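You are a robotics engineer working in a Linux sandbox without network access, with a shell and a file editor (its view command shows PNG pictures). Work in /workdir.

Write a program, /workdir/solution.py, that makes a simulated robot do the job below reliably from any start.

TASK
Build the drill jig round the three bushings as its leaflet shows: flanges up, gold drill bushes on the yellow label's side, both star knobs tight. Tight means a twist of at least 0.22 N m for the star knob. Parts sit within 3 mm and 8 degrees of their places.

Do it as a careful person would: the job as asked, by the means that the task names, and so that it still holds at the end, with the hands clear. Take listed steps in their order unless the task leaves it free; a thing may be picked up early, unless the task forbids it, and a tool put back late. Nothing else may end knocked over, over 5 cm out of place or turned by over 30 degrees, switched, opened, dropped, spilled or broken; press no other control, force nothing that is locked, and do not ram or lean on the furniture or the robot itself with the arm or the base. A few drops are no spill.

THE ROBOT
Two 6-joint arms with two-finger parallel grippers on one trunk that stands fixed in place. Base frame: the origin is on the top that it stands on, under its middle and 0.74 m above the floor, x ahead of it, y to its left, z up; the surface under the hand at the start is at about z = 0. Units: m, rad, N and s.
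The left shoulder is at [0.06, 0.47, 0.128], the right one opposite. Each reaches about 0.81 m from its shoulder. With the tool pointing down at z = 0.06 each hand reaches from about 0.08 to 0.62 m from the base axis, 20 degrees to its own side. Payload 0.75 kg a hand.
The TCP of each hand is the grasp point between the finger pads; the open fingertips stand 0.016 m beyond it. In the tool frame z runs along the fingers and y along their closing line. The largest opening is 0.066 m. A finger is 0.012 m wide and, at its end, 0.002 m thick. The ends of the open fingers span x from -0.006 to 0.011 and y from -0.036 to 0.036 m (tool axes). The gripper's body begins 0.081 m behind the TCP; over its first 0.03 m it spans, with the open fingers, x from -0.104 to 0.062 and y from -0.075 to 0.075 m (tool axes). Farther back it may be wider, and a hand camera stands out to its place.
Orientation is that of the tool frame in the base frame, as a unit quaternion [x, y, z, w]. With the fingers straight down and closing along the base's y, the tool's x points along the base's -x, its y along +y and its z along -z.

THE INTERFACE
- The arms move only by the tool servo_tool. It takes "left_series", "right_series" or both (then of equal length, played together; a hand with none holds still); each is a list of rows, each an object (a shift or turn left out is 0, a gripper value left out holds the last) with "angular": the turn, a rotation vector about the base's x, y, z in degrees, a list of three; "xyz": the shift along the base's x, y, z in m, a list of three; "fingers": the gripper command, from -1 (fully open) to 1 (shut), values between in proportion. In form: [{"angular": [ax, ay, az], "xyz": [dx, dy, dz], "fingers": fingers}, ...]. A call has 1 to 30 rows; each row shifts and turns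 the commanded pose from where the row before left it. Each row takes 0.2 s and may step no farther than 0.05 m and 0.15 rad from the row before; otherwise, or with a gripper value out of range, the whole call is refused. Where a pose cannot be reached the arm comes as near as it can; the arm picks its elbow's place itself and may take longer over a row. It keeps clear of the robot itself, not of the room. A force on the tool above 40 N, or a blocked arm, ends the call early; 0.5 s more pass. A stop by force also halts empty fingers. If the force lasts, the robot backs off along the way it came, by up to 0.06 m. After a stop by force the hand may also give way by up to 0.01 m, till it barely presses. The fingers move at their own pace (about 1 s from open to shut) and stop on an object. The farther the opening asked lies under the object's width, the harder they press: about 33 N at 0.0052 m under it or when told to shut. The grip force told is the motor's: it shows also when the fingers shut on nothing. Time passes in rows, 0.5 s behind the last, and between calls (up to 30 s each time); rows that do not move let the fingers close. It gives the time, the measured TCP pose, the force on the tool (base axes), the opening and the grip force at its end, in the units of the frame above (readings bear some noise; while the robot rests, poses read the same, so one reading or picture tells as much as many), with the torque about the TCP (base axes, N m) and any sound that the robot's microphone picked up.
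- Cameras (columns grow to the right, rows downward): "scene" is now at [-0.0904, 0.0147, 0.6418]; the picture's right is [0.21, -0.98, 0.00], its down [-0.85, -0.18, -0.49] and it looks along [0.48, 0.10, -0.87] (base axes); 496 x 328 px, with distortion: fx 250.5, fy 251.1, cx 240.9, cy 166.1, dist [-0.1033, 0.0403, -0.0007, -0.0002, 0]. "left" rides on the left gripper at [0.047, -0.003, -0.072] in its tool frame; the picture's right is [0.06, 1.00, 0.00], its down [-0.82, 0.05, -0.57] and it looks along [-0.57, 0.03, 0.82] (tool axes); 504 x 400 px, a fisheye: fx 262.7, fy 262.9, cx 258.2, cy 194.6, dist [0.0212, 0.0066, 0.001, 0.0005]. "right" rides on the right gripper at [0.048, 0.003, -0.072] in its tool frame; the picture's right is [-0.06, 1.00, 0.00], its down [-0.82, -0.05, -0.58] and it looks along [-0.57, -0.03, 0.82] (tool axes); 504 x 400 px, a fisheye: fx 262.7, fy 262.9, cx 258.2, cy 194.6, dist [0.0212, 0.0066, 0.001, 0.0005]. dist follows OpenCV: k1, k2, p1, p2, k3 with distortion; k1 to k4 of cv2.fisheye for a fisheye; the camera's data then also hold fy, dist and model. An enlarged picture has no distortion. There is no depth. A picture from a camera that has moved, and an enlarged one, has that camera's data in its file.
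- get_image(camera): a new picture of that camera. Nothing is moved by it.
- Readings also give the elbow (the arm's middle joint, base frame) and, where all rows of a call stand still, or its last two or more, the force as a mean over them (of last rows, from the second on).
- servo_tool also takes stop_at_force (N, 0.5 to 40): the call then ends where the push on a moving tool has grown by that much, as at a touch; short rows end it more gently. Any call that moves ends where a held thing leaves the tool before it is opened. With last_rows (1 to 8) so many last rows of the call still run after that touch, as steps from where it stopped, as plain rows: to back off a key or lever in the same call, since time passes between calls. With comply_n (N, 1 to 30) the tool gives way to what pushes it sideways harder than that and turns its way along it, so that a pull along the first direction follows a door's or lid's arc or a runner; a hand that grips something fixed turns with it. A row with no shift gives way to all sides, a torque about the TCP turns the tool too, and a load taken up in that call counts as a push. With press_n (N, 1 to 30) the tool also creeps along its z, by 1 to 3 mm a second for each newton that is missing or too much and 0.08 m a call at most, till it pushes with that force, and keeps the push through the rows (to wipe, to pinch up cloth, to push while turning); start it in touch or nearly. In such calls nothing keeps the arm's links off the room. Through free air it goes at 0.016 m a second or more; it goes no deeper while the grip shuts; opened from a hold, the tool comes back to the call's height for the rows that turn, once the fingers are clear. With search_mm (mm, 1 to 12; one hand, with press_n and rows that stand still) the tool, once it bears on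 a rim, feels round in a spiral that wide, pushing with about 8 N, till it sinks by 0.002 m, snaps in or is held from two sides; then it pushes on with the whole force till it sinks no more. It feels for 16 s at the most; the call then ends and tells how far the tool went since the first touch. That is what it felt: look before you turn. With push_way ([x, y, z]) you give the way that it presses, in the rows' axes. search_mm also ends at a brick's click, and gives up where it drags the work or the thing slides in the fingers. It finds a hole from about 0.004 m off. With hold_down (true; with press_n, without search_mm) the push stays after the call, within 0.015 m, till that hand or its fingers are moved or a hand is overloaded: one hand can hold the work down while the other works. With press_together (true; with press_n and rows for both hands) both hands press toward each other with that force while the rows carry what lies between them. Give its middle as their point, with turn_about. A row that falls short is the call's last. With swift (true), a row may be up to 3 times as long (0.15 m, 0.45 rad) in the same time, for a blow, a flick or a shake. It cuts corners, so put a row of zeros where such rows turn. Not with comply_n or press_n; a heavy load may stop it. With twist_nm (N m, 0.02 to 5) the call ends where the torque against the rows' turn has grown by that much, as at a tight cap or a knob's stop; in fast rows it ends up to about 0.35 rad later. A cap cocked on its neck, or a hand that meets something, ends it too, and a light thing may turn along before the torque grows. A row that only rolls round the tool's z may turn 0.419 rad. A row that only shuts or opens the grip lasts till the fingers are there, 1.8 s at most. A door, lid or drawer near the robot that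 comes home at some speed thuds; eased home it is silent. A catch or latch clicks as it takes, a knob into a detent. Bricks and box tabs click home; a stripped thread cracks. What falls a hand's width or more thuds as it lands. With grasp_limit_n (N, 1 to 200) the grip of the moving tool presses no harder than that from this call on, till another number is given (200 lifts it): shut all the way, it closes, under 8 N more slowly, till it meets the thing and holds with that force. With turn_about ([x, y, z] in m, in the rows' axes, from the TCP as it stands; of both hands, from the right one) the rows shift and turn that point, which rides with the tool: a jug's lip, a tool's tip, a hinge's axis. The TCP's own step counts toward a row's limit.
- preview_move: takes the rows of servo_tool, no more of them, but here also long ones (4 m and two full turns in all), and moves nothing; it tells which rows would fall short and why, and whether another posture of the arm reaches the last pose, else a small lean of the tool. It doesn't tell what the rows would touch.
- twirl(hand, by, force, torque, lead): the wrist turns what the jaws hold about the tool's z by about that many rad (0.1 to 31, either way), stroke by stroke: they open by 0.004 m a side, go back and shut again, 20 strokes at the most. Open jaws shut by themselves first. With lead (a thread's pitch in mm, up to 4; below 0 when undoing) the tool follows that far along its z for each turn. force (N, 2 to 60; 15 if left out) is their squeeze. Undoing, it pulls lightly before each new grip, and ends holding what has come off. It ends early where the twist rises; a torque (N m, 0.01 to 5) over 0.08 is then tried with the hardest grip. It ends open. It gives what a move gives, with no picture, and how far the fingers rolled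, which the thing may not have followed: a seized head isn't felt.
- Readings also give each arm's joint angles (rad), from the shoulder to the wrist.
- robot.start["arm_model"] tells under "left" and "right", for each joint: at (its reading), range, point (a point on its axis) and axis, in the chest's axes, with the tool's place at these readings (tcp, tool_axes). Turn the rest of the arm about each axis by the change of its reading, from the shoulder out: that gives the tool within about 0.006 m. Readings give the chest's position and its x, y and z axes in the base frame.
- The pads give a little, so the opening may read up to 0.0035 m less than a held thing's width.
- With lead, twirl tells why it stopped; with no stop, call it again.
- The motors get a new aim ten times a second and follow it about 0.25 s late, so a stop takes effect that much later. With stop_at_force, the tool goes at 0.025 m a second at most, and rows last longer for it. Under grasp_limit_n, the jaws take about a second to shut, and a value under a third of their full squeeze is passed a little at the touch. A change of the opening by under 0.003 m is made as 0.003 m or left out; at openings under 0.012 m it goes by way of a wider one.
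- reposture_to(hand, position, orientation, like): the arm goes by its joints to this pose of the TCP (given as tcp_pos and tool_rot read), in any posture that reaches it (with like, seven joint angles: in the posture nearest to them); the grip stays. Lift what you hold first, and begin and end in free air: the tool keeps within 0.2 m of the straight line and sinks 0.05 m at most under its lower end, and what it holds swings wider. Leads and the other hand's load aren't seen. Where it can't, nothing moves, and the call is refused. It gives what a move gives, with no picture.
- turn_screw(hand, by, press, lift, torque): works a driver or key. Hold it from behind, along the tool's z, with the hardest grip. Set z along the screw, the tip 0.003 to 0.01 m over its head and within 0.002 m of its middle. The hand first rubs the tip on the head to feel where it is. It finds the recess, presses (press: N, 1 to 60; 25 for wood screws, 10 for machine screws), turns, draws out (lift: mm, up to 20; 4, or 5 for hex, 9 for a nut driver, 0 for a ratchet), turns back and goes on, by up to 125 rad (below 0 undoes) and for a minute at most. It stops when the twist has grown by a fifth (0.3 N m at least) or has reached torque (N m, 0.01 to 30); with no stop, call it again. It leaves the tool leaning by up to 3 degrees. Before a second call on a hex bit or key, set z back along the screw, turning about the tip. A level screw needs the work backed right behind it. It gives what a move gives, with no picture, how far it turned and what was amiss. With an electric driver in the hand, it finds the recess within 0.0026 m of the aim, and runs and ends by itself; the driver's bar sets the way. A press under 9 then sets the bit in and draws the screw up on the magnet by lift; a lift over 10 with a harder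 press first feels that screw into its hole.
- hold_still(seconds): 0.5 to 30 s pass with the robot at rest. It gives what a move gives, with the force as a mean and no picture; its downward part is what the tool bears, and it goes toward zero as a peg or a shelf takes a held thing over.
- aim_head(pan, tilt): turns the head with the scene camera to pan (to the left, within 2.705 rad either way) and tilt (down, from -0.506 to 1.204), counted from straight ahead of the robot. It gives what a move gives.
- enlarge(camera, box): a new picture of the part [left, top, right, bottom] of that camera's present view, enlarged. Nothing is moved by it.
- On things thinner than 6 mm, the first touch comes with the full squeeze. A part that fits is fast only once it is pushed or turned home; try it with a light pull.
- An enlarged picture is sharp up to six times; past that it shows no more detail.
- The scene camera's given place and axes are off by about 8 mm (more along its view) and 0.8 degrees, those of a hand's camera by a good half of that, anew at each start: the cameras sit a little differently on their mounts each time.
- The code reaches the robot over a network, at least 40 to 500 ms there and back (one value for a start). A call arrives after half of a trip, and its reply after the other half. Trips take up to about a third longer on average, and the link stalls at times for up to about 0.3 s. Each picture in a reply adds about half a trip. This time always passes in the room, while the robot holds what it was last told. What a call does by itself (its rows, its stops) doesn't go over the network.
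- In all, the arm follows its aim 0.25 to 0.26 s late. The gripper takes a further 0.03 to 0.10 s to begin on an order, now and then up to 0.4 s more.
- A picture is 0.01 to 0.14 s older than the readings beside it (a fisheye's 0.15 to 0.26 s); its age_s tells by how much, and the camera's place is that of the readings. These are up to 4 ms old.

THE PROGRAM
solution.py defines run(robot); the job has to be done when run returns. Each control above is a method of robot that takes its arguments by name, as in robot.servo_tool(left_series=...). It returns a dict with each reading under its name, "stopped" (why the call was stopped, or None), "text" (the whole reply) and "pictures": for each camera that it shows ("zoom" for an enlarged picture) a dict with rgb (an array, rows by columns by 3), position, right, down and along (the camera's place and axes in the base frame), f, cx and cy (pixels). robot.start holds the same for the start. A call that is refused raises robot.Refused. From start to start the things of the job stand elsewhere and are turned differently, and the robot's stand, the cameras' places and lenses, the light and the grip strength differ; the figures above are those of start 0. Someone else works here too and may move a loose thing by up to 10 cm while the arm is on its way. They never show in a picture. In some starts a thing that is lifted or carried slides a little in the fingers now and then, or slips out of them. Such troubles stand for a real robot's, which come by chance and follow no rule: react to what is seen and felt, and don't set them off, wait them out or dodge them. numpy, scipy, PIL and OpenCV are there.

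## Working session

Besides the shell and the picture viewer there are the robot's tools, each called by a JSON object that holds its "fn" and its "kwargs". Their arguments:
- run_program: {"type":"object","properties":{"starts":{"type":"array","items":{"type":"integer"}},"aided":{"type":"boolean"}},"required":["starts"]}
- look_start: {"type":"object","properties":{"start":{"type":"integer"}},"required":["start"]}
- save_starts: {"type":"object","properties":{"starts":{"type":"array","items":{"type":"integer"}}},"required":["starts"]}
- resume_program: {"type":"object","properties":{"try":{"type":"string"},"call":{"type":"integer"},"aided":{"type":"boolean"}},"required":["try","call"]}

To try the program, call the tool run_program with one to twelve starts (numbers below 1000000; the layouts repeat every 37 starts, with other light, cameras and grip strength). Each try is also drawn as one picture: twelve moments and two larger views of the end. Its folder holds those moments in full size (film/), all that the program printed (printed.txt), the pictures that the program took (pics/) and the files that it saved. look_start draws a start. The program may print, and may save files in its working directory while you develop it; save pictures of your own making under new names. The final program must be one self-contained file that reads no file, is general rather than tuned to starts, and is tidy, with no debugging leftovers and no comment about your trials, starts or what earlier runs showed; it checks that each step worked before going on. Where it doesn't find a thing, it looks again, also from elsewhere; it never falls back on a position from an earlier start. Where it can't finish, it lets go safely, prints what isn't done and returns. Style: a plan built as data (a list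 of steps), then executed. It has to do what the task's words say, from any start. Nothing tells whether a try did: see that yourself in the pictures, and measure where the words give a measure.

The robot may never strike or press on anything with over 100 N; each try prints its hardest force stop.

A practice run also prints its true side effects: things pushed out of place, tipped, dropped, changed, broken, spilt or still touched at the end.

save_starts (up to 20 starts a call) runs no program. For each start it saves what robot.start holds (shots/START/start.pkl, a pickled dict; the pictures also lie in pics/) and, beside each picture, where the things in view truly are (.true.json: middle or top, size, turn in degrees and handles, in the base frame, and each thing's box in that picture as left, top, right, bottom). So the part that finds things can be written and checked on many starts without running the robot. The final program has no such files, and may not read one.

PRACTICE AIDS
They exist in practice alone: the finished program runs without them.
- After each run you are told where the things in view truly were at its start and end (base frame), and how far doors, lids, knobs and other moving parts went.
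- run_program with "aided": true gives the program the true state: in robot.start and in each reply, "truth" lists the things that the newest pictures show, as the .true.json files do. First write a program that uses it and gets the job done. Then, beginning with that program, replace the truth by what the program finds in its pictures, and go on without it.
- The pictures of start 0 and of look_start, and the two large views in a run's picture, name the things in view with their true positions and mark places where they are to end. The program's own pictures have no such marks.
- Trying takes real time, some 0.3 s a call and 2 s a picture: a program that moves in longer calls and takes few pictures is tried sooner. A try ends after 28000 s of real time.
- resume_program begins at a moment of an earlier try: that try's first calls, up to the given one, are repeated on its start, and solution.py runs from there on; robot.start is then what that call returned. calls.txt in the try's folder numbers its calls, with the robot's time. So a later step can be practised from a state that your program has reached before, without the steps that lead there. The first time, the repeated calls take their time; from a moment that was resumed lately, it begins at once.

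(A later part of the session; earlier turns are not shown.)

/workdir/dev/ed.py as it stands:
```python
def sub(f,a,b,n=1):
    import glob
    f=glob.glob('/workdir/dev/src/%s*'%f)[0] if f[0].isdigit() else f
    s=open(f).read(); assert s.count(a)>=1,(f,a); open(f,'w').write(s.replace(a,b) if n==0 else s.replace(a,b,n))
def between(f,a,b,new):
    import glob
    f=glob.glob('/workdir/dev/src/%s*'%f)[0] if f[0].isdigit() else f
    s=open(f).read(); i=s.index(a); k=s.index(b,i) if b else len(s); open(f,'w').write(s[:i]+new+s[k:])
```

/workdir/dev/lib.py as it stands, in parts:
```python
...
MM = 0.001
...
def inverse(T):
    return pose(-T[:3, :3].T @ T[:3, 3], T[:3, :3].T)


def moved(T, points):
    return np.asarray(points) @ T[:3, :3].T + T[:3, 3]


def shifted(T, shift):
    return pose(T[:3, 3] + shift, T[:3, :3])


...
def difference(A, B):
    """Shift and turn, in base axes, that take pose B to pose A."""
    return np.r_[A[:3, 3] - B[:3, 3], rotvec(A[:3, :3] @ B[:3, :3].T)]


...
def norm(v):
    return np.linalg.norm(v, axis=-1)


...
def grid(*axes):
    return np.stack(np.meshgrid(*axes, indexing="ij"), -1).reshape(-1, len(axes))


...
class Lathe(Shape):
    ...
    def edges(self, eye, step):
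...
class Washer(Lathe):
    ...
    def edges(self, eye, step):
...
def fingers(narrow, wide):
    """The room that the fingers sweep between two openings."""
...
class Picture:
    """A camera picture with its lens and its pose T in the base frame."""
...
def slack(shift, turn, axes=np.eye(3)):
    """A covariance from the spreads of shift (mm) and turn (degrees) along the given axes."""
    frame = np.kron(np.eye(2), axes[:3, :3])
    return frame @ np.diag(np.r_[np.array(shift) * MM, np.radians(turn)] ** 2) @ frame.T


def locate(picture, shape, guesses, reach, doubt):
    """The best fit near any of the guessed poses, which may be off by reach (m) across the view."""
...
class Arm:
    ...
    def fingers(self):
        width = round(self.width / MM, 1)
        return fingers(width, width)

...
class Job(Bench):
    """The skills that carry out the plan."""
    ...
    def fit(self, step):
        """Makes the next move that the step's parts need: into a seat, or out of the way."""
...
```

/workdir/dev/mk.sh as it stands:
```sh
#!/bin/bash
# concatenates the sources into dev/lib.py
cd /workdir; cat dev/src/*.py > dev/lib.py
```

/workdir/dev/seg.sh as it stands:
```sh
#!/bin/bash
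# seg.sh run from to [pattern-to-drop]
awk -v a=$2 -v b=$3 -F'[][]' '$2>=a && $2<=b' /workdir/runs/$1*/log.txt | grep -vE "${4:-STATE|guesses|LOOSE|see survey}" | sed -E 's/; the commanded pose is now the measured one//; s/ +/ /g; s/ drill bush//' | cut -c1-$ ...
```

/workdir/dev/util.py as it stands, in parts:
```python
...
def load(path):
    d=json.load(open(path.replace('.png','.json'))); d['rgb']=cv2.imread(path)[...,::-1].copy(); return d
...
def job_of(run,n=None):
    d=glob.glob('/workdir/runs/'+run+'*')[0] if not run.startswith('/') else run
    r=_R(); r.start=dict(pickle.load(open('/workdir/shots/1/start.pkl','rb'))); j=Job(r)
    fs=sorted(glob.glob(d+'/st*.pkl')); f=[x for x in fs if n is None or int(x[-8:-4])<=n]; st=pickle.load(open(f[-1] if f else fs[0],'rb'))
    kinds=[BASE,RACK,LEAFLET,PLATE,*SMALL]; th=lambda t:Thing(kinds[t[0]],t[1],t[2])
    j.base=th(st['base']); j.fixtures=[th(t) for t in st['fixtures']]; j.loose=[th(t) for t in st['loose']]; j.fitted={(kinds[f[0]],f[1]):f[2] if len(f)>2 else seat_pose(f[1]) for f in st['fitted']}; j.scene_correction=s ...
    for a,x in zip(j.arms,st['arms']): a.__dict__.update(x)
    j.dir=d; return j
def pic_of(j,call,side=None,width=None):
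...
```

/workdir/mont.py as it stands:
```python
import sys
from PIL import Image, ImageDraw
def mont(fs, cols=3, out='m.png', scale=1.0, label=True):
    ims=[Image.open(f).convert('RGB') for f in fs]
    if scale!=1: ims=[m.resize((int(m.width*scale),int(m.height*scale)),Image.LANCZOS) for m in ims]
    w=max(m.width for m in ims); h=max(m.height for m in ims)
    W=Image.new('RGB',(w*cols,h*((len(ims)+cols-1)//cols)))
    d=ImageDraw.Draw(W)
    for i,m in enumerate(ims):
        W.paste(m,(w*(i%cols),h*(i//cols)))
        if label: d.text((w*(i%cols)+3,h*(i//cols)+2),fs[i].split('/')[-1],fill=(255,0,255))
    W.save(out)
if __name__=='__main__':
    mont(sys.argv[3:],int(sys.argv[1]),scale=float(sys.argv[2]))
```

```bash
cd /workdir/dev; N=70 W=230 ./seg.sh 040_start10 0 64; cat src/45_calibration.py
```

```text
[1] spread 66.0 -> 66.0 0.1
[2] spread 66.0 -> 66.0 0.1
[4] affirm [-1. 0. -0. 1. 0. 1.] bias [0. 0. 0. 0. 0. 0.] 0.9 s
[6] affirm BIG [-1. -1. 4. 3. -3. -1.] bias [0. 0. 0. 0. 0. 0.] 0.8 s
[8] affirm [-0. -0. 1. -0. -0. -0.] bias [0. 0. 0. 0. 0. 0.] 0.8 s
[19] affirm BIG [ 1. 0. -5. -0. -0. 1.] bias [-1. 2. 1. 3. -2. -1.] 0.8 s
[20] see fit_mount sup 0.77 n 513 d [0.09 3.93 6.48] [ 0.22 0.17 -0.1 ]
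[20] see calibrate_arms sup 0.84 n 267 d [ 7.8 1.09 -6.56] [ 0.13 -1.31 1.51]
[23] affirm [-0. 1. -1. -0. 0. -0.] bias [-0. -1. 8. -1. -7. -4.] 0.8 s
[24] see calibrate_arms sup 0.94 n 247 d [-5.47 -8.6 2.89] [-0.18 0.51 -0.63]
[26] affirm [ 0. -1. 2. -0. -1. 1.] bias [ 1. -5. 10. -3. -6. -1.] 0.8 s
[27] see calibrate_arms sup 0.80 n 265 d [ 2.29 -1.76 -0.87] [-0.36 -1.39 0.27]
[29] affirm [-0. -1. 1. 0. -0. 1.] bias [-1. -7. 1. 3. -1. -2.] 0.8 s
[30] see calibrate_arms sup 0.84 n 329 d [-0.19 -3.82 -1.47] [-0.11 -1.45 -0.31]
[32] affirm [ 1. 0. -0. 0. -2. 1.] bias [ 1. -5. -1. -4. -5. 3.] 0.9 s
[33] see calibrate_arms sup 0.75 n 245 d [-0.07 1.35 0.56] [-1. -0.47 -0.2 ]
[35] affirm [-1. -2. 2. 0. -0. -1.] bias [ 1. 0. -1. -2. -2. 4.] 0.8 s
[37] affirm BIG [ -0. 9. -17. 1. 5. -0.] bias [ 0. -7. 6. -2. -6. -4.] 0.8 s
[38] see fit_mount sup 0.97 n 517 d [ 3.82 0.22 -7.79] [ 0.06 -0.16 0.21]
[38] see calibrate_arms sup 0.95 n 283 d [ 1.06 -2.34 -2.28] [-1.53 -0.16 3.65]
[40] see calibrate_arms sup 0.93 n 389 d [2.25 0.24 0.64] [ 0.14 -0.2 0.1 ]
[42] affirm BIG [ 0. -5. 8. 0. -9. 1.] bias [ 1. -1. -4. -3. 2. 1.] 0.8 s
[43] see calibrate_arms sup 0.91 n 335 d [ 0.56 1. -2.85] [0.29 0.21 0.03]
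[45] affirm BIG [ 1. 4. -7. 0. 4. 2.] bias [-0. -6. -2. -4. -0. -2.] 0.8 s
[46] see calibrate_arms sup 0.94 n 524 d [ 0.57 -0.67 0.61] [ 0.04 -0.24 0.09]
[48] affirm [-1. -1. -0. 1. 0. -0.] bias [-1. -4. 7. -1. -5. -2.] 0.8 s
[49] see calibrate_arms sup 0.94 n 313 d [ 0.55 -0.67 -0.69] [0.17 0.12 0.26]
[49] READY base [339.49 80.84] -89.94093768836389 [np.float64(0.7800000000000002), np.float64(0.6200000000000001)] [array([-17.47, -0.49, -16.16, 14.22, 26.26, -45.91, -4.51, -3.25, 28.23]), array([ -1.27, 1.92, -11.38, 10.29, -13
[49] PICK t=75 left spigot at [229. -28. 22.] pitch 0 lean 0.00 yaw 75 -> [339. 143. 10.] cost 0.35 open 32
[50] spread 50.0 -> 50.2 0.1
[52] affirm [-1. -0. 0. 0. 0. -1.] bias [-0. -5. 0. 3. -1. -1.] 0.8 s
[54] affirm BIG [ 4. 8. -17. -2. 7. -1.] bias [-2. -7. 2. 1. -3. -2.] 0.8 s
[55] move z 105.1 err [-1.15 -0.72 -1.88] [-0.13 0.2 -0.17] F [ 0. -4. 2.]
[56] see examine sup 0.87 n 566 d [ 3.8 -4.46 -1.11] [-0.44 -0.23 0.06]
[56] examined spigot [233. -33. 23.] 0 0.70 -> 0.87
[57] spread 31.5 -> 31.0 0.1
[58] move z 71.0 err [1.12 0.14 3.36] [-0.07 -0.01 -0.01] F [ 0. -3. 2.]
[59] move z 46.0 err [ 0.05 -0.58 2.19] [-0.37 -0.37 0.03] F [ 1. -1. 3.]
[60] move z 46.0 err [-0.08 0.88 -2.31] [ 0.32 -0.06 -0.07] F [-3. 9. -0.]
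[61] move z 46.0 err [ 0.71 0.74 -0.15] [0.3 0.36 0.12] F [-0. 1. -2.]
[62] spread 0.0 -> 22.4 33.1
[62] TROUBLE the fingers missed the spigot
[63] spread 34.4 -> 34.7 0.1


# ---------------------------------------------------------------- calibration

def fit_mount(arm, picture):
    """Finds how the camera sits on its hand from the open fingers in its picture."""
    tool = arm.tool()
    picture.blockers = []
    guesses = [shifted(tool, depth * MM * picture.T[:3, 2]) for depth in range(-10, 11, 2)]
    fit = locate(picture, arm.fingers(), guesses, 0.012, slack((3, 3, 3), (0.35, 0.35, 0.35)))
    if fit.support > 0.6:
        arm.mount = inverse(fit.T) @ picture.T
    picture.T, picture.blockers = tool @ arm.mount, [(arm.fingers(), tool)]
    return fit.support > 0.6


@dataclass
class Sighting:
    """The base as a hand's camera saw it: its pose in the tool's frame, and the weights of its errors."""
    arm: Arm
    q: np.ndarray
    T: np.ndarray
    weights: np.ndarray


def sighting(arm, fit):
    doubt = np.linalg.inv(fit.information + np.eye(6)) + slack((0.6,) * 3, (0.15,) * 3)
    return Sighting(arm, arm.q, inverse(arm.tool()) @ fit.T, np.linalg.inv(np.linalg.cholesky(doubt)))


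def varied(arm, poses, count, spare):
    """So many of the poses as differ most in the arm's joints, in an order that saves turning, and some spares."""
    if not poses:
        return []
    angles = np.array([arm.solve(tool) for tool in poses]) * [2, 2, 2, 2, 2, 0.7]
    chosen = [np.argmin([abs(yaw_of(tool) % (2 * np.pi) - np.pi) + norm(tool[:2, 2]) for tool in poses])]
    while len(chosen) < count + spare:
        chosen.append(norm(angles[:, None] - angles[chosen]).min(1).argmax())
    return [poses[k] for k in chosen[:1] + sorted(chosen[1:count], key=lambda k: angles[k, 5]) + chosen[count:]]


def calibrate(arms, sightings, rough):
    """Finds the arms' joint errors, and the base's pose, with which all sightings agree."""
    def base_at(x):
        return standing(*rough[:2, 3] + x[-3:-1] * 0.015, 0, yaw_of(rough) + x[-1] * 0.02)

    def errors_at(x):
        return dict(zip(arms, x[:-3].reshape(len(arms), -1) * Arm.ERROR_SPREAD))

    def misfit(x):
        base, errors = base_at(x), errors_at(x)
        return np.concatenate([x] + [s.weights @ difference(s.arm.tool(s.q, errors[s.arm]) @ s.T, base)
                                     for s in sightings])

    x = least_squares(misfit, np.zeros(len(arms) * len(Arm.ERROR_SPREAD) + 3), loss="soft_l1", f_scale=2).x
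    for arm, errors in errors_at(x).items():
        arm.errors = errors
    return base_at(x)


def scene_correction(picture, fit, base):
    """The motion that takes the scene camera from its told pose to where it sees the base in its true place."""
    carry = np.eye(6)
    carry[:3, 3:] = np.cross(base[:3, 3] - picture.T[:3, 3], np.eye(3))
    doubt = carry @ slack((6, 6, 10), (0.6, 0.6, 0.6), picture.T) @ carry.T
    noise = np.linalg.inv(fit.information + np.eye(6)) + slack((1,) * 3, (0.2,) * 3)
    return base @ inverse(nudged(base, doubt @ np.linalg.solve(doubt + noise, difference(fit.T, base))))
```

```bash
cd /workdir/dev; python3 /workdir/mont.py 2 1.5 /workdir/runs/040_start10/o0020.jpg /workdir/runs/040_start10/o0038.jpg; grep -h "see fit_mount" /workdir/runs/0{30,33,35,40}*/log.txt | awk '{print $5}' | sort | tr '\n' ' '; ls /workdir/runs/040_start10/pics | head -30 | tr '\n' ' '
```

```text
0.41 0.42 0.59 0.60 0.61 0.62 0.63 0.77 0.91 0.93 0.96 0.96 0.96 0.97 0.97 0.97 0.97 0.97 0.97 0.97 0.97 0.98 0.98 0.98 0.98 0.98 0.98 0.98 0.98 0.98 0.98 0.99 0.99 0.99 0.99 0.99 0.99 0.99 0.99 0.99 0.99 1.00 1.00 1.00 1.00 1.00 1.00 000_left.json 000_left.png 000_right.json 000_right.png 000_scene.json 000_scene.png 011_scene.json 011_scene.png 012_zoom.json 012_zoom.png 013_zoom.json 013_zoom.png 014_zoom.json 014_zoom.png 015_zoom.json 015_zoom.png 016_zoom.json 016_zoom.png 017_zoom.json 017_zoom.png 018_zoom.json 018_zoom.png 019_zoom.json 019_zoom.png 023_left.json 023_left.png 028_left.json 028_left.png 032_left.json 032_left.png 
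```

View /workdir/dev/m.png

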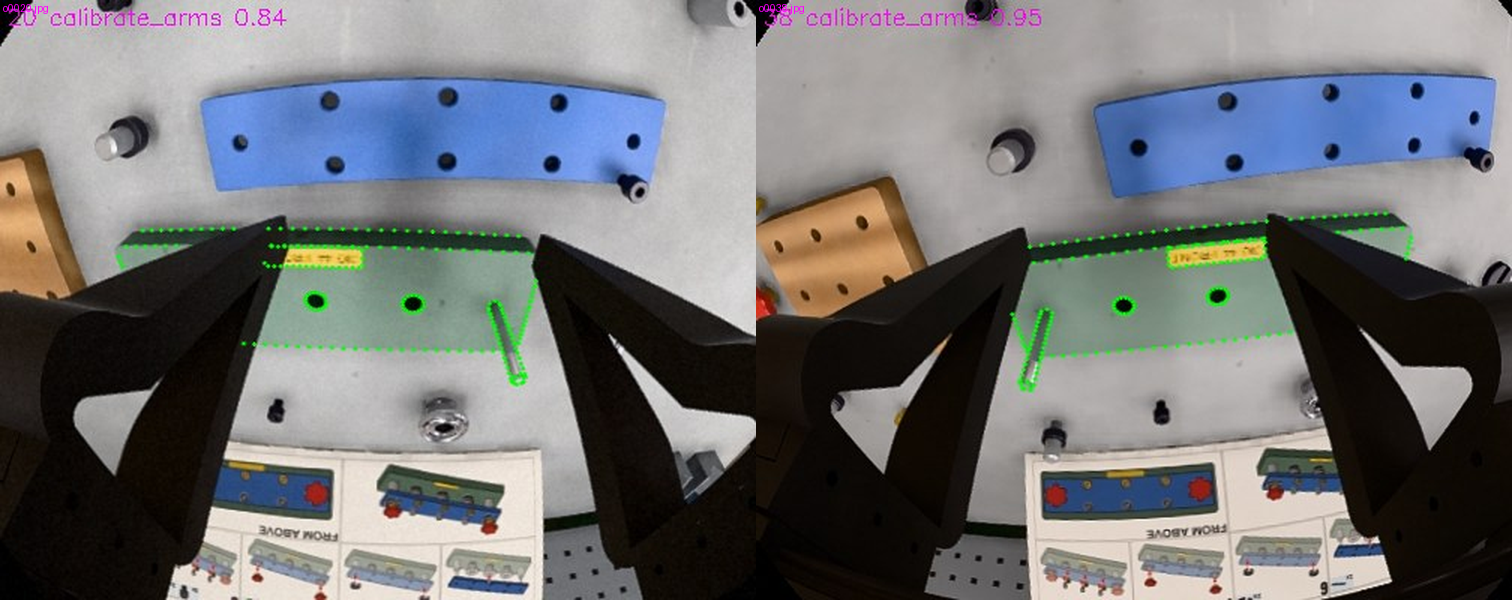

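```bash
cd /workdir/dev; grep "see fit_mount" /workdir/runs/0{2,3,4}*/log.txt | awk '$5<0.95' | cut -c14-130; cat src/30_vision.py; cat util.py
```

```text
/030_start0/log.txt:[30]    see fit_mount sup 0.59 n 497 d [-4.93 -2.63  0.08] [-0.03  0.08  0.04]
/030_start0/log.txt:[32]    see fit_mount sup 0.61 n 520 d [ 4.68 -2.89  0.73] [-0.    0.04  0.  ]
/033_start0/log.txt:[30]    see fit_mount sup 0.60 n 505 d [-4.92 -2.64  0.17] [-0.02  0.07  0.04]
/033_start12/log.txt:[18]    see fit_mount sup 0.41 n 421 d [-8.89 -2.71  4.97] [-0.32 -0.11  0.19]
/033_start12/log.txt:[21]    see fit_mount sup 0.62 n 705 d [ 8.18 -0.7   9.41] [0.32 0.02 0.15]
/033_start3/log.txt:[30]    see fit_mount sup 0.91 n 599 d [1.3  3.77 4.48] [-0.08 -0.12  0.24]
/035_start12/log.txt:[18]    see fit_mount sup 0.42 n 433 d [-9.15 -2.79  4.82] [-0.29 -0.15  0.13]
/035_start12/log.txt:[21]    see fit_mount sup 0.63 n 718 d [ 8.19 -0.65  9.39] [0.31 0.03 0.17]
/035_start3/log.txt:[30]    see fit_mount sup 0.93 n 612 d [1.3  3.77 4.49] [-0.08 -0.14  0.24]
/040_start10/log.txt:[20]    see fit_mount sup 0.77 n 513 d [0.09 3.93 6.48] [ 0.22  0.17 -0.1 ]


# ---------------------------------------------------------------- pictures and model fitting

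class Picture:
    """A camera picture with its lens and its pose T in the base frame."""

    def __init__(self, data, T=None):
        self.rgb = np.asarray(data["rgb"])
        self.size = np.array(self.rgb.shape[1::-1])
        self.told = pose(data["position"],
                         Rotation.from_matrix(np.c_[data["right"], data["down"], data["along"]]).as_matrix())
        self.T = self.told if T is None else T
        self.f = np.array([data["f"], data.get("fy", data["f"])])
        self.centre = np.array([data["cx"], data["cy"]])
        self.model, self.dist = data.get("model"), data.get("dist")
        self.blockers = []
        logs = cv2.GaussianBlur(np.log(self.rgb.astype(np.float32) + 25), (0, 0), 0.8)
        self.tones = logs @ np.float32([[1 / 3, 1, -0.5], [1 / 3, -1, -0.5], [1 / 3, 0, 1]])
        self.light = cv2.GaussianBlur((self.rgb.astype(np.float32) / 255) ** 2.2, (0, 0), 0.8)
        self.fields = {}

    def lens(self, points):
        """Pixels of points given in the camera's frame."""
        xy, z = points[..., :2], points[..., 2:]
        if self.model == "fisheye":
            r = norm(xy)[..., None] + 1e-12
            t = np.arctan2(r, z)
            xy = xy / r * t * np.polyval([*self.dist[::-1], 1], t * t)
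        else:
            xy = xy / np.maximum(z, MM)
            if self.model == "radial":
                xy = xy * np.polyval([self.dist[1], self.dist[0], 1], (xy * xy).sum(-1, keepdims=True))
        return xy * self.f + self.centre

    def pixels(self, points):
        return self.lens(moved(inverse(self.T), points))

    def rays(self, pixels):
        """Directions, in the base frame, in which the pixels look."""
        xy = (np.asarray(pixels, float) - self.centre) / self.f
        r = norm(xy)[..., None] + 1e-12
        t = r
        if self.model:
            terms = self.dist[::-1] if self.model == "fisheye" else self.dist[1::-1]
            for _ in range(8):
                t = r / np.polyval([*terms, 1], t * t)
        t = t if self.model == "fisheye" else np.arctan(t)
        return np.concatenate([xy / r * np.sin(t), np.cos(t)], -1) @ self.T[:3, :3].T

    def on_level(self, pixels, z):
        way = self.rays(pixels)
        return self.T[:3, 3] + way * (z - self.T[2, 3]) / np.minimum(way[..., 2:], -0.01)

    def pixel_size(self, point):
        depth = moved(inverse(self.T), point)
        return (norm(depth) if self.model == "fisheye" else max(depth[2], 0.01)) / self.f[0]

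    def holds(self, pixels, margin=3):
        return ((pixels >= margin) & (pixels < self.size - 1 - margin)).all(-1)

    def edge_field(self, shrink):
        """Strength (0 to 1) and doubled direction of the edges, as complex numbers."""
        if shrink not in self.fields:
            tones = self.tones
            if shrink > 1:
                tones = cv2.GaussianBlur(tones, (0, 0), 0.4 * shrink)[::shrink, ::shrink]
            slope = cv2.Scharr(tones, cv2.CV_32F, 1, 0) + 1j * cv2.Scharr(tones, cv2.CV_32F, 0, 1)
            field = (slope * slope).sum(-1) / 32 ** 2
            power = np.abs(field).astype(np.float32)
            floor = 0.015 ** 2 + 4 * np.median(power)
            self.fields[shrink] = (field / (cv2.dilate(power, np.ones((3, 3))) + floor)).astype(np.complex64)
        return self.fields[shrink]

    def visible(self, points):
        """Which of the points no known solid hides."""
        free = np.ones(len(points), bool)
        for shape, T in self.blockers:
            back = inverse(T)
            free &= ~shape.hides(moved(back, points), moved(back, self.T[:3, 3]))
        return free

    def outline(self, shape, T, spacing=4):
        """The shape's edges in view: points in its own frame, their pixels and their normals there."""
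        eye = moved(inverse(T), self.T[:3, 3])
        nearest = moved(T, np.clip(moved(inverse(T), self.T[:3, 3]), shape.low, shape.high))
        points, tangents = shape.edges(eye, spacing * norm(nearest - self.T[:3, 3]) / self.f[0])
        keep = self.holds(self.pixels(moved(T, points)))
        keep[keep] = ~shape.hides(points[keep], eye)
        keep[keep] = self.visible(moved(T, points[keep]))
        points, tangents = points[keep], tangents[keep]
        pixels = self.pixels(moved(T, points))
        along = unit(self.pixels(moved(T, points + 0.1 * MM * tangents)) - pixels)
        return points, pixels, along[:, ::-1] * [-1, 1]

    def nearest_edges(self, pixels, normals, reach):
        """How far along each normal the best edge lies, and whether there is one."""
        t = np.arange(-reach - 1.5, reach + 1.6, 0.5)
        spots = pixels[:, None] + t[:, None] * normals[:, None]
        side = normals[:, None, ::-1] * [-1, 1]
        strip = sum(cv2.remap(self.light, np.float32(spots + k * side), None, cv2.INTER_CUBIC, None, cv2.BORDER_REPLICATE)
                    for k in (-1, 0, 1)) / 3
        slope, t = norm(strip[:, 2:] - strip[:, :-2]), t[2:-2]
        before, at, after = slope[:, :-2], slope[:, 1:-1], slope[:, 2:]
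        contrast = at / (norm(strip[:, 2:-2]) + 0.03)
        merit = (at >= before) * (at > after) * (contrast > 0.05) * np.minimum(contrast, 0.2) * np.exp(-(t / reach) ** 2)
        best = np.arange(len(pixels)), merit.argmax(1)
        bend = np.minimum(before[best] - 2 * at[best] + after[best], -1e-9)
        return t[best[1]] + 0.25 * (before[best] - after[best]) / bend, merit[best] > 0


@dataclass
class Fit:
    """A shape's pose as found in a picture."""
    T: np.ndarray
    support: float = 0.0
    count: int = 0
    information: np.ndarray = None


def best_shift(picture, pixels, normals, reach, shrink):
    """The pixel shift within reach that lays an outline best on the picture's edges, and its score."""
    if len(pixels) < 12:
        return np.zeros(2), 0.0
    r = int(np.ceil(reach / shrink))
    field = np.pad(picture.edge_field(shrink), r + 1)
    windows = np.lib.stride_tricks.sliding_window_view(field, (2 * r + 1, 2 * r + 1))
    total = np.zeros((2 * r + 1, 2 * r + 1), np.complex64)
    turns = ((normals[:, 0] - 1j * normals[:, 1]) ** 2).astype(np.complex64)
    for (x, y), turn in zip(np.round(pixels / shrink).astype(int) + 1, turns):
        total += turn * windows[y, x]
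    row, column = np.unravel_index(total.real.argmax(), total.shape)
    return (np.array([column, row]) - r) * float(shrink), total.real[row, column] / len(pixels)


def slide_onto(picture, shape, T, reach, plane=UP):
    """Slides the shape in a plane, by up to reach (m), to where it suits the picture best."""
    middle = moved(T, shape.middle)
    size = picture.pixel_size(middle)
    shrink = int(np.clip(round(max(reach / size / 25, 0.3 * MM / size)), 1, 4))
    _, pixels, normals = picture.outline(shape, T, 2 + 2 * shrink)
    shift, score = best_shift(picture, pixels, normals, reach / size, shrink)
    way = picture.rays(picture.pixels(middle) + shift)
    eye = picture.T[:3, 3]
    return shifted(T, eye + way * ((middle - eye) @ plane) / (way @ plane) - middle), score


def refine(picture, shape, T, slack, reaches=(5, 3, 2, 1.5)):
    """Fits the shape to the picture's edges. slack is the covariance of its shift and turn (base axes)."""
    root = np.linalg.cholesky(slack + 1e-12 * np.eye(6))
    x = np.zeros(6)

    def placed(x):
        return nudged(T, root @ x)

    for reach in reaches:
        points, pixels, normals = picture.outline(shape, placed(x))
        if len(points) < 12:
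            return Fit(T)
        offsets, found = picture.nearest_edges(pixels, normals, reach)
        world = moved(placed(x), points)
        arms = world - placed(x)[:3, 3]
        pull = np.stack([((picture.pixels(world + 1e-5 * e) - pixels) * normals).sum(1) for e in np.eye(3)], 1)
        jacobian = np.c_[pull, np.cross(arms, pull)] / 1e-5
        A, dx = jacobian @ root, np.zeros(6)
        for spread in np.linspace(reach / 2, max(reach / 4, 0.5), 5):
            weight = found / (1 + ((offsets - A @ dx) / spread) ** 2) ** 2 * min(1, 100 / len(points)) / spread ** 2
            dx = np.linalg.solve(A.T * weight @ A + np.eye(6), A.T * weight @ offsets - x)
        x = x + dx
    close = found & (np.abs(offsets - A @ dx) < 1)
    return Fit(placed(x), close.mean(), int(close.sum()), jacobian.T * weight @ jacobian)


def slack(shift, turn, axes=np.eye(3)):
    """A covariance from the spreads of shift (mm) and turn (degrees) along the given axes."""
    frame = np.kron(np.eye(2), axes[:3, :3])
    return frame @ np.diag(np.r_[np.array(shift) * MM, np.radians(turn)] ** 2) @ frame.T


def locate(picture, shape, guesses, reach, doubt):
    """The best fit near any of the guessed poses, which may be off by reach (m) across the view."""
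    view = unit(moved(guesses[0], shape.middle) - picture.T[:3, 3])
    tries = sorted((slide_onto(picture, shape, T, reach, view) for T in guesses), key=lambda result: -result[1])
    blur = max(1.0, 0.2 * MM / picture.pixel_size(moved(guesses[0], shape.middle)))
    reaches = [r * blur for r in (6, 4, 2.5)] + [1.5 * blur ** 0.5] * 2
    return max((refine(picture, shape, T, doubt, reaches) for T, _ in tries[:3]), key=lambda fit: fit.support)
import sys, json, pickle, glob
sys.path.insert(0,'/workdir/dev')
import lib
from lib import *
np.set_printoptions(precision=4, suppress=True, linewidth=200)
def load(path):
    d=json.load(open(path.replace('.png','.json'))); d['rgb']=cv2.imread(path)[...,::-1].copy(); return d
def draw(pic,items,scale=1,gain=1.0,spacing=5):
    im=cv2.resize(pic.rgb,None,fx=scale,fy=scale,interpolation=cv2.INTER_CUBIC)
    if gain!=1: im=(255*(im/255.)**(1/gain)).astype(np.uint8)
    im=np.ascontiguousarray(im)
    for shape,T in items:
        for u in pic.outline(shape,T,spacing)[1]:
            cv2.circle(im,tuple(np.round(((u+.5)*scale-.5)*8).astype(int)),5,(0,255,0),-1,cv2.LINE_AA,3)
    return im
def sheet(ims,cols,out='/workdir/m.png'):
    h=max(i.shape[0] for i in ims); w=max(i.shape[1] for i in ims)
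    W=np.zeros((h*((len(ims)+cols-1)//cols),w*cols,3),np.uint8)
    for k,i in enumerate(ims): W[h*(k//cols):h*(k//cols)+i.shape[0],w*(k%cols):w*(k%cols)+i.shape[1]]=i
    cv2.imwrite(out,W[...,::-1])
def scatter(sets,xr,yr,size=(250,220),title=''):
    im=np.full((size[1],size[0],3),255,np.uint8)
    f=lambda x,y:(int((x-xr[0])/(xr[1]-xr[0])*(size[0]-1)),int((yr[1]-y)/(yr[1]-yr[0])*(size[1]-1)))
    for rg,ax in((xr,0),(yr,1)):
        st=min([s for s in(.01,.02,.05,.1,.2,.5,1,2,5,10,20,50,100) if (rg[1]-rg[0])/s<=14])
        for v in np.arange(np.ceil(rg[0]/st),rg[1]/st)*st:
            a,b=(f(v,yr[0]),f(v,yr[1])) if ax==0 else (f(xr[0],v),f(xr[1],v))
            cv2.line(im,a,b,(120,120,120) if abs(v)<1e-9 else (225,225,225))
        title+=' d%g'%st
    for (x,y),c in sets:
        for p in zip(np.atleast_1d(x),np.atleast_1d(y)): cv2.circle(im,f(*p),2,c,-1)
    cv2.putText(im,title,(3,12),0,0.4,(0,0,0)); cv2.rectangle(im,(0,0),(size[0]-1,size[1]-1),(0,0,0)); return im
def geofit(make,g,views,reaches=(5,4,3,2,1.5,1.5),fixed=(),spread=1.0,quiet=False):
    """views: list of [picture, T, slack]; returns g and refined poses"""
    g=np.array(g,float); g0=g.copy(); Ts=[v[1] for v in views]
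    for reach in reaches:
        H=np.eye(len(g))/spread**2; b=H@(g0-g); sup=[]; sh=make(*g); shs=[make(*(g+1e-4*e)) for e in np.eye(len(g))]
        for k,(p,T0,sl) in enumerate(views):
            rr=reach*max(1,0.25*MM/p.pixel_size(Ts[k][:3,3]))
            f=refine(p,sh,Ts[k],sl,(rr,rr)); T=Ts[k]=f.T; sup.append(f.support)
            eye=moved(inverse(T),p.T[:3,3]); step=3.013*norm(np.clip(eye,sh.low,sh.high)-eye)/p.f[0]
            pts,tan=sh.edges(eye,step); w=moved(T,pts); u=p.pixels(w)
            keep=p.holds(u)&~sh.hides(pts,eye)&p.visible(w)
            n=unit(p.pixels(moved(T,pts+1e-4*tan))-u)[:,::-1]*[-1,1]
            d,ok=p.nearest_edges(u,n,rr); cols=[]
            for j,s2 in enumerate(shs):
                p2=s2.edges(eye,step)[0]
                cols.append(((p.pixels(moved(T,p2))-u)*n).sum(1)/1e-4 if len(p2)==len(pts) and j not in fixed else 0*d)
            pull=np.stack([((p.pixels(w+1e-5*e)-u)*n).sum(1) for e in np.eye(3)],1)/1e-5
            A=np.c_[pull,np.cross(w-T[:3,3],pull)]@np.linalg.cholesky(sl+1e-12*np.eye(6)); G=np.stack(cols,1)
            s=max(rr/3,.5); W=keep*ok/(1+(d/s)**2)**2/s**2
            P=np.linalg.inv(A.T*W@A+np.eye(6)); B=G.T*W@A
            H+=G.T*W@G-B@P@B.T; b+=G.T*W@d-B@P@(A.T*W@d)
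        g=g+np.linalg.solve(H,b)
        if not quiet: print(reach,g.round(2),np.mean(sup).round(2))
    print('+-',np.sqrt(np.diag(np.linalg.inv(H))).round(2))
    return g,Ts
def truth(s):
    T={}
    for c in ['scene','left','right']:
        for t in json.load(open(f'/workdir/shots/{s}/pics/000_{c}.true.json'))['things']: T[(t['name'],tuple(t['centre']))]=t
    return list(T.values())
def true_pose(s,name):
    t=[t for t in truth(s) if t['name']==name][0]; return standing(*t['centre'][:2],0,np.radians(t['yaw']))
def crop(p,T,r,im):
    c=p.pixels(T[:3,3]).astype(int); return im[max(0,c[1]-r[1]):c[1]+r[1],max(0,c[0]-r[0]):c[0]+r[0]]
class _R: pass
def job_of(run,n=None):
    d=glob.glob('/workdir/runs/'+run+'*')[0] if not run.startswith('/') else run
    r=_R(); r.start=dict(pickle.load(open('/workdir/shots/1/start.pkl','rb'))); j=Job(r)
    fs=sorted(glob.glob(d+'/st*.pkl')); f=[x for x in fs if n is None or int(x[-8:-4])<=n]; st=pickle.load(open(f[-1] if f else fs[0],'rb'))
    kinds=[BASE,RACK,LEAFLET,PLATE,*SMALL]; th=lambda t:Thing(kinds[t[0]],t[1],t[2])
    j.base=th(st['base']); j.fixtures=[th(t) for t in st['fixtures']]; j.loose=[th(t) for t in st['loose']]; j.fitted={(kinds[f[0]],f[1]):f[2] if len(f)>2 else seat_pose(f[1]) for f in st['fitted']}; j.scene_correction=st['corr']
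    for a,x in zip(j.arms,st['arms']): a.__dict__.update(x)
    j.dir=d; return j
def pic_of(j,call,side=None,width=None):
    cs=[int(l.split()[0]) for l in open(j.dir+'/calls.txt') if 'get_image' in l or 'enlarge' in l]
    fs=sorted([f for f in glob.glob(j.dir+'/pics/*.png') if '/000_' not in f],key=lambda f:int(f.split('/')[-1].split('_')[0]))
    f=fs[len(fs)-len(cs)+cs.index(call)]; p=Picture(load(f))
    import os
    if os.path.exists(j.dir+'/looks.pkl'):
        side,q,width,hold=pickle.load(open(j.dir+'/looks.pkl','rb'))[call]; a=j.arms[side=='right']; a.q=q; p.hold=hold; width=round(width*1e3,1)
    else:
        a=j.arms[{'left':0,'right':1}[side or f.split('_')[-1][:-4]]]; a.q=a.unchain(p.told@inverse(a.told_mount))
    p.T=a.tool()@a.mount; p.arm=a; p.tool=a.tool()
    if width: p.blockers=[(fingers(width,width),a.tool())]
    return p
```

{"fn": "save_starts", "kwargs": {"starts": [37,38,39,40,41,42,43,44,45,47,48,49,50,51,52,53,54,55,56]}}

```text
shots/37: start.pkl, pics/000_scene.true.json, pics/000_right.true.json, pics/000_left.true.json
shots/38: start.pkl, pics/000_scene.true.json, pics/000_right.true.json, pics/000_left.true.json
shots/39: start.pkl, pics/000_scene.true.json, pics/000_right.true.json, pics/000_left.true.json
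shots/40: start.pkl, pics/000_scene.true.json, pics/000_right.true.json, pics/000_left.true.json
shots/41: start.pkl, pics/000_scene.true.json, pics/000_right.true.json, pics/000_left.true.json
shots/42: start.pkl, pics/000_scene.true.json, pics/000_right.true.json, pics/000_left.true.json
shots/43: start.pkl, pics/000_scene.true.json, pics/000_right.true.json, pics/000_left.true.json
shots/44: start.pkl, pics/000_scene.true.json, pics/000_right.true.json, pics/000_left.true.json
shots/45: start.pkl, pics/000_scene.true.json, pics/000_right.true.json, pics/000_left.true.json
shots/47: start.pkl, pics/000_scene.true.json, pics/000_right.true.json, pics/000_left.true.json
shots/48: start.pkl, pics/000_scene.true.json, pics/000_right.true.json, pics/000_left.true.json
shots/49: start.pkl, pics/000_scene.true.json, pics/000_right.true.json, pics/000_left.true.json
shots/50: start.pkl, pics/000_scene.true.json, pics/000_right.true.json, pics/000_left.true.json
shots/51: start.pkl, pics/000_scene.true.json, pics/000_right.true.json, pics/000_left.true.json
shots/52: start.pkl, pics/000_scene.true.json, pics/000_right.true.json, pics/000_left.true.json
shots/53: start.pkl, pics/000_scene.true.json, pics/000_right.true.json, pics/000_left.true.json
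shots/54: start.pkl, pics/000_scene.true.json, pics/000_right.true.json, pics/000_left.true.json
shots/55: start.pkl, pics/000_scene.true.json, pics/000_right.true.json, pics/000_left.true.json
shots/56: start.pkl, pics/000_scene.true.json, pics/000_right.true.json, pics/000_left.true.json
```

```bash
cd /workdir/dev; cat > m3.py <<'EOF'
from util import *
import time
class R: pass
def old(arm,picture):
    tool=arm.tool(); picture.blockers=[]
    guesses = [shifted(tool, depth * MM * picture.T[:3, 2]) for depth in range(-10, 11, 2)]
    return locate(picture, arm.fingers(), guesses, 0.012, slack((3, 3, 3), (0.35, 0.35, 0.35)))
def new(arm,picture):
    tool=arm.tool(); picture.blockers=[]
    guesses = [shifted(tool, picture.T[:3,:3] @ off*MM) for off in grid((-8,-4,0,4,8),(-8,-4,0,4,8),range(-12,13,3))]
    return locate(picture, arm.fingers(), guesses, 0.003, slack((3, 3, 3), (0.35, 0.35, 0.35)))
if __name__=='__main__':
  for s in map(int,sys.argv[1:]):
    r=R(); r.start=pickle.load(open('/workdir/shots/%d/start.pkl'%s,'rb')); j=Job(r); out=[]
    for a in j.arms:
        p=Picture(r.start['pictures'][a.side]); p.T=a.tool()@a.mount
        for f in (old,new):
            t=time.time(); fit=f(a,p); d=p.T[:3,:3].T@difference(fit.T,a.tool())[:3]*1e3
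            out.append('%.2f %s'%(fit.support,d.round().astype(int)))
    print(s,' | '.join(out),'%.1fs'%(time.time()-t),flush=True)
EOF
python3 m3.py 0 3 10 12 1 2 4 5 6 7
```

```text
0 0.98 [3 1 8] | 0.98 [3 1 8] | 0.62 [-3 -3 -4] | 1.00 [-3 -6 -1] 1.0s
3 1.00 [-1  0  8] | 1.00 [-1  0  8] | 0.99 [ 4  3 -3] | 0.99 [ 4  3 -3] 1.0s
10 1.00 [7 2 3] | 1.00 [7 2 3] | 1.00 [ 1 -1  9] | 1.00 [ 1 -1  9] 0.9s
12 0.39 [-2 -5 -9] | 1.00 [-3 -8 -9] | 0.99 [ 0  1 -3] | 0.99 [ 0  1 -3] 1.0s
1 0.95 [ 2  2 -4] | 0.96 [ 2  2 -4] | 0.99 [ 1  5 -3] | 0.99 [ 1  5 -3] 0.9s
2 0.99 [-4  1 -2] | 0.99 [-4  1 -2] | 0.98 [ 2 -1  0] | 0.98 [ 2 -1  0] 1.0s
4 0.95 [  0   0 -13] | 0.95 [  0   0 -13] | 1.00 [-2 -4  3] | 1.00 [-2 -4  3] 1.0s
5 0.97 [-1  2  2] | 0.97 [-1  2  2] | 0.99 [-2 -3  3] | 0.99 [-2 -3  3] 1.0s
6 0.99 [ 3  1 -7] | 0.99 [ 3  1 -7] | 0.99 [ 1 -5  4] | 0.99 [ 1 -5  4] 1.0s
7 0.98 [-2  0  7] | 0.98 [-2  0  7] | 0.99 [2 2 5] | 0.99 [2 2 5] 1.0s
```

```bash
cd /workdir/dev; sed -i 's/grid((-8,-4,0,4,8),(-8,-4,0,4,8),range(-12,13,3))/grid(range(-12,13,4),range(-12,13,4),range(-18,19,3))/' m3.py; python3 m3.py 8 9 11 13 14 15 16 17 18 19 37 38 39 40 41 > a.txt & python3 m3.py 42 43 44 45 47 48 49 50 51 52 53 54 55 56 > b.txt; wait; cat a.txt b.txt | awk -F'|' '{print $1 "|" $2 "|" $3 "|" $4}' | sed -E 's/ +/ /g'
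cat > m4.py <<'EOF'
from m3 import *
for run,n in (('040_start10',20),('035_start12',18),('035_start12',21),('033_start0',30),('035_start3',30)):
    j=job_of(run); s=int(run.split('start')[1]); r=R(); r.start=pickle.load(open('/workdir/shots/%d/start.pkl'%s,'rb')); j0=Job(r)
    p=pic_of(j,n); a=j0.arms[p.arm.side=='right']; a.q=p.arm.q; p.T=a.tool()@a.mount
    for f in (old,new):
        fit=f(a,p); d=p.T[:3,:3].T@difference(fit.T,a.tool())[:3]*1e3; print(run,n,'%.2f %s'%(fit.support,d.round().astype(int)))
EOF
python3 m4.py
```

```text
040_start10 20 0.77 [ 4  4 -5]Traceback (most recent call last):
  File "/workdir/dev/m3.py", line 18, in <module>
    t=time.time(); fit=f(a,p); d=p.T[:3,:3].T@difference(fit.T,a.tool())[:3]*1e3
                       ~^^^^^
  File "/workdir/dev/m3.py", line 11, in new
    return locate(picture, arm.fingers(), guesses, 0.003, slack((3, 3, 3), (0.35, 0.35, 0.35)))
  File "/workdir/dev/lib.py", line 605, in locate
    tries = sorted((slide_onto(picture, shape, T, reach, view) for T in guesses), key=lambda result: -result[1])
  File "/workdir/dev/lib.py", line 605, in <genexpr>
    tries = sorted((slide_onto(picture, shape, T, reach, view) for T in guesses), key=lambda result: -result[1])
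                    ~~~~~~~~~~^^^^^^^^^^^^^^^^^^^^^^^^^^^^^^^^
  File "/workdir/dev/lib.py", line 563, in slide_onto
    _, pixels, normals = picture.outline(shape, T, 2 + 2 * shrink)
                         ~~~~~~~~~~~~~~~^^^^^^^^^^^^^^^^^^^^^^^^^^
  File "/workdir/dev/lib.py", line 509, in outline
    points, tangents = shape.edges(eye, spacing * norm(nearest - self.T[:3, 3]) / self.f[0])
                       ~~~~~~~~~~~^^^^^^^^^^^^^^^^^^^^^^^^^^^^^^^^^^^^^^^^^^^^^^^^^^^^^^^^^^
  File "/workdir/dev/lib.py", line 296, in edges
    curves = [(shape.edges(moved(back, eye), step), T) for shape, T, back in self.members]
               ~~~~~~~~~~~^^^^^^^^^^^^^^^^^^^^^^^^
  File "/workdir/dev/lib.py", line 277, in edges
    return joined([line(a, b, step) for a, b in self.lines])
                   ~~~~^^^^^^^^^^^^
  File "/workdir/dev/lib.py", line 98, in line
    return a + (np.arange(n)[:, None] + 0.5) / n * (b - a), np.tile(unit(b - a), (n, 1))
                ~~~~~~~~~^^^
numpy._core._exceptions._ArrayMemoryError: Unable to allocate 39.6 PiB for an array with shape (5577166247908400,) and data type int64
Traceback (most recent call last):
  File "/workdir/dev/m3.py", line 18, in <module>
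    t=time.time(); fit=f(a,p); d=p.T[:3,:3].T@difference(fit.T,a.tool())[:3]*1e3
                       ~^^^^^
  File "/workdir/dev/m3.py", line 11, in new
    return locate(picture, arm.fingers(), guesses, 0.003, slack((3, 3, 3), (0.35, 0.35, 0.35)))
  File "/workdir/dev/lib.py", line 605, in locate
    tries = sorted((slide_onto(picture, shape, T, reach, view) for T in guesses), key=lambda result: -result[1])
  File "/workdir/dev/lib.py", line 605, in <genexpr>
    tries = sorted((slide_onto(picture, shape, T, reach, view) for T in guesses), key=lambda result: -result[1])
                    ~~~~~~~~~~^^^^^^^^^^^^^^^^^^^^^^^^^^^^^^^^
  File "/workdir/dev/lib.py", line 563, in slide_onto
    _, pixels, normals = picture.outline(shape, T, 2 + 2 * shrink)
                         ~~~~~~~~~~~~~~~^^^^^^^^^^^^^^^^^^^^^^^^^^
  File "/workdir/dev/lib.py", line 509, in outline
    points, tangents = shape.edges(eye, spacing * norm(nearest - self.T[:3, 3]) / self.f[0])
                       ~~~~~~~~~~~^^^^^^^^^^^^^^^^^^^^^^^^^^^^^^^^^^^^^^^^^^^^^^^^^^^^^^^^^^
  File "/workdir/dev/lib.py", line 296, in edges
    curves = [(shape.edges(moved(back, eye), step), T) for shape, T, back in self.members]
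               ~~~~~~~~~~~^^^^^^^^^^^^^^^^^^^^^^^^
  File "/workdir/dev/lib.py", line 277, in edges
    return joined([line(a, b, step) for a, b in self.lines])
                   ~~~~^^^^^^^^^^^^
  File "/workdir/dev/lib.py", line 98, in line
    return a + (np.arange(n)[:, None] + 0.5) / n * (b - a), np.tile(unit(b - a), (n, 1))
                ~~~~~~~~~^^^
numpy._core._exceptions._ArrayMemoryError: Unable to allocate 56.0 PiB for an array with shape (7887304147401529,) and data type int64
Traceback (most recent call last):
  File "/workdir/dev/m4.py", line 6, in <module>
    fit=f(a,p); d=p.T[:3,:3].T@difference(fit.T,a.tool())[:3]*1e3; print(run,n,'%.2f %s'%(fit.support,d.round().astype(int)))
  File "/workdir/dev/m3.py", line 11, in new
    return locate(picture, arm.fingers(), guesses, 0.003, slack((3, 3, 3), (0.35, 0.35, 0.35)))
  File "/workdir/dev/lib.py", line 605, in locate
    tries = sorted((slide_onto(picture, shape, T, reach, view) for T in guesses), key=lambda result: -result[1])
  File "/workdir/dev/lib.py", line 605, in <genexpr>
    tries = sorted((slide_onto(picture, shape, T, reach, view) for T in guesses), key=lambda result: -result[1])
                    ~~~~~~~~~~^^^^^^^^^^^^^^^^^^^^^^^^^^^^^^^^
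  File "/workdir/dev/lib.py", line 563, in slide_onto
    _, pixels, normals = picture.outline(shape, T, 2 + 2 * shrink)
                         ~~~~~~~~~~~~~~~^^^^^^^^^^^^^^^^^^^^^^^^^^
  File "/workdir/dev/lib.py", line 509, in outline
    points, tangents = shape.edges(eye, spacing * norm(nearest - self.T[:3, 3]) / self.f[0])
                       ~~~~~~~~~~~^^^^^^^^^^^^^^^^^^^^^^^^^^^^^^^^^^^^^^^^^^^^^^^^^^^^^^^^^^
  File "/workdir/dev/lib.py", line 296, in edges
    curves = [(shape.edges(moved(back, eye), step), T) for shape, T, back in self.members]
               ~~~~~~~~~~~^^^^^^^^^^^^^^^^^^^^^^^^
  File "/workdir/dev/lib.py", line 277, in edges
    return joined([line(a, b, step) for a, b in self.lines])
                   ~~~~^^^^^^^^^^^^
  File "/workdir/dev/lib.py", line 98, in line
    return a + (np.arange(n)[:, None] + 0.5) / n * (b - a), np.tile(unit(b - a), (n, 1))
                ~~~~~~~~~^^^
numpy._core._exceptions._ArrayMemoryError: Unable to allocate 224. PiB for an array with shape (31549216589606116,) and data type int64
```

```bash
cd /workdir/dev; cat > e.py <<'EOF'
from ed import *
sub('30', '''        nearest = moved(T, np.clip(moved(inverse(T), self.T[:3, 3]), shape.low, shape.high))
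        points, tangents = shape.edges(eye, spacing * norm(nearest - self.T[:3, 3]) / self.f[0])
''', '''        distance = max(norm(np.clip(eye, shape.low, shape.high) - eye), 0.018)
        points, tangents = shape.edges(eye, spacing * distance / self.f[0])
''')
EOF
python3 e.py; bash mk.sh; python3 m3.py 8 9 11 13 14 15 16 17 18 19 37 38 39 40 41 > a.txt & python3 m3.py 42 43 44 45 47 48 49 50 51 52 53 54 55 56 > b.txt; wait; cat a.txt b.txt | sed -E 's/ +/ /g'; python3 m4.py
```

```text
8 0.97 [ 0 1 -3] | 0.97 [ 0 1 -3] | 1.00 [ 1 -2 13] | 1.00 [ 1 -2 13] 2.0s
9 1.00 [ 0 0 -5] | 1.00 [ 0 0 -5] | 0.95 [6 2 4] | 0.95 [6 2 4] 2.0s
11 1.00 [ 1 -1 -1] | 1.00 [ 1 -1 -1] | 0.99 [3 3 8] | 0.99 [3 3 8] 2.0s
13 0.99 [-4 -1 4] | 0.99 [-4 -1 4] | 0.99 [ 4 -3 2] | 0.98 [ 4 -3 2] 2.1s
14 0.98 [ 2 -3 -2] | 0.99 [ 2 -3 -2] | 0.99 [ -2 -2 -10] | 0.99 [ -2 -2 -10] 2.0s
15 0.91 [ 0 -3 -8] | 1.00 [-4 -7 3] | 0.99 [-2 3 7] | 0.99 [-2 3 7] 2.1s
16 1.00 [2 2 5] | 1.00 [2 2 5] | 0.98 [-4 1 2] | 0.98 [-4 1 2] 2.1s
17 1.00 [-1 1 1] | 1.00 [-1 1 1] | 0.99 [ 2 -4 5] | 0.99 [ 2 -4 5] 2.0s
18 0.98 [ 5 5 -5] | 0.98 [ 5 5 -5] | 0.99 [ 1 2 -1] | 0.99 [ 1 2 -1] 2.1s
19 0.97 [-3 0 1] | 0.97 [-3 0 1] | 0.99 [-2 2 -1] | 0.99 [-2 2 -1] 2.2s
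37 0.98 [ 2 -1 -10] | 0.99 [ 2 -1 -10] | 0.99 [-1 -1 6] | 0.99 [-1 -1 6] 2.1s
38 0.99 [-6 0 2] | 0.99 [-6 0 2] | 0.98 [1 3 3] | 0.99 [1 3 3] 2.0s
39 1.00 [-2 0 7] | 0.99 [-2 0 7] | 1.00 [-2 -1 5] | 1.00 [-2 -1 5] 2.1s
40 1.00 [ 0 -2 6] | 1.00 [ 0 -2 6] | 0.99 [1 2 0] | 0.99 [1 2 0] 2.0s
41 0.98 [-3 -1 1] | 0.98 [-3 -1 1] | 1.00 [ 0 -4 0] | 1.00 [ 0 -4 0] 2.0s
42 1.00 [-1 1 -6] | 1.00 [-1 1 -6] | 1.00 [0 2 5] | 1.00 [0 2 5] 2.0s
43 0.99 [ 0 -3 -4] | 0.99 [ 0 -3 -4] | 0.99 [ 0 -3 0] | 0.99 [ 0 -3 0] 2.1s
44 0.99 [ 0 -4 4] | 0.99 [ 0 -4 4] | 0.94 [-1 4 0] | 0.93 [-1 4 0] 2.0s
45 1.00 [ 2 -1 -5] | 1.00 [ 2 -1 -5] | 0.98 [-2 4 4] | 0.98 [-2 4 4] 2.0s
47 0.97 [ 0 6 -6] | 0.97 [ 0 6 -6] | 0.99 [3 1 9] | 0.99 [3 1 9] 1.9s
48 0.99 [ -3 0 -12] | 0.99 [ -3 0 -12] | 0.99 [-4 3 6] | 0.99 [-4 3 6] 1.9s
49 1.00 [ 4 2 -3] | 1.00 [ 4 2 -3] | 0.98 [-1 2 -1] | 0.98 [-1 2 -1] 1.9s
50 0.99 [3 0 6] | 0.99 [3 0 6] | 0.98 [ 2 -6 6] | 0.98 [ 2 -6 6] 1.9s
51 0.96 [0 6 6] | 0.96 [0 6 6] | 0.99 [ 5 -1 6] | 0.99 [ 5 -1 6] 1.9s
52 1.00 [-1 -1 6] | 1.00 [-1 -1 6] | 0.58 [-1 -4 -9] | 0.98 [-1 -7 -6] 2.0s
53 0.98 [-2 -1 0] | 0.98 [-2 -1 0] | 1.00 [ 5 -5 4] | 1.00 [ 5 -5 4] 1.9s
54 0.92 [ 2 5 -8] | 0.97 [5 3 0] | 1.00 [1 1 1] | 1.00 [1 1 1] 2.0s
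55 1.00 [-4 0 -5] | 1.00 [-4 0 -5] | 0.99 [ 2 3 -3] | 0.99 [ 2 3 -3] 2.0s
56 0.69 [-7 4 -4] | 0.96 [-9 2 3] | 0.99 [ 0 0 -4] | 0.99 [ 0 0 -4] 2.0s
040_start10 20 0.77 [ 4  4 -5]
040_start10 20 0.98 [7 2 3]
035_start12 18 0.42 [-2 -5 -9]
035_start12 18 0.99 [-3 -8 -9]
035_start12 21 0.63 [ -3  -5 -11]
035_start12 21 0.99 [-3 -8 -9]
033_start0 30 0.61 [-3 -3 -4]
033_start0 30 0.98 [-3 -6 -1]
035_start3 30 0.93 [ 4  3 -3]
035_start3 30 0.93 [ 4  3 -3]
```

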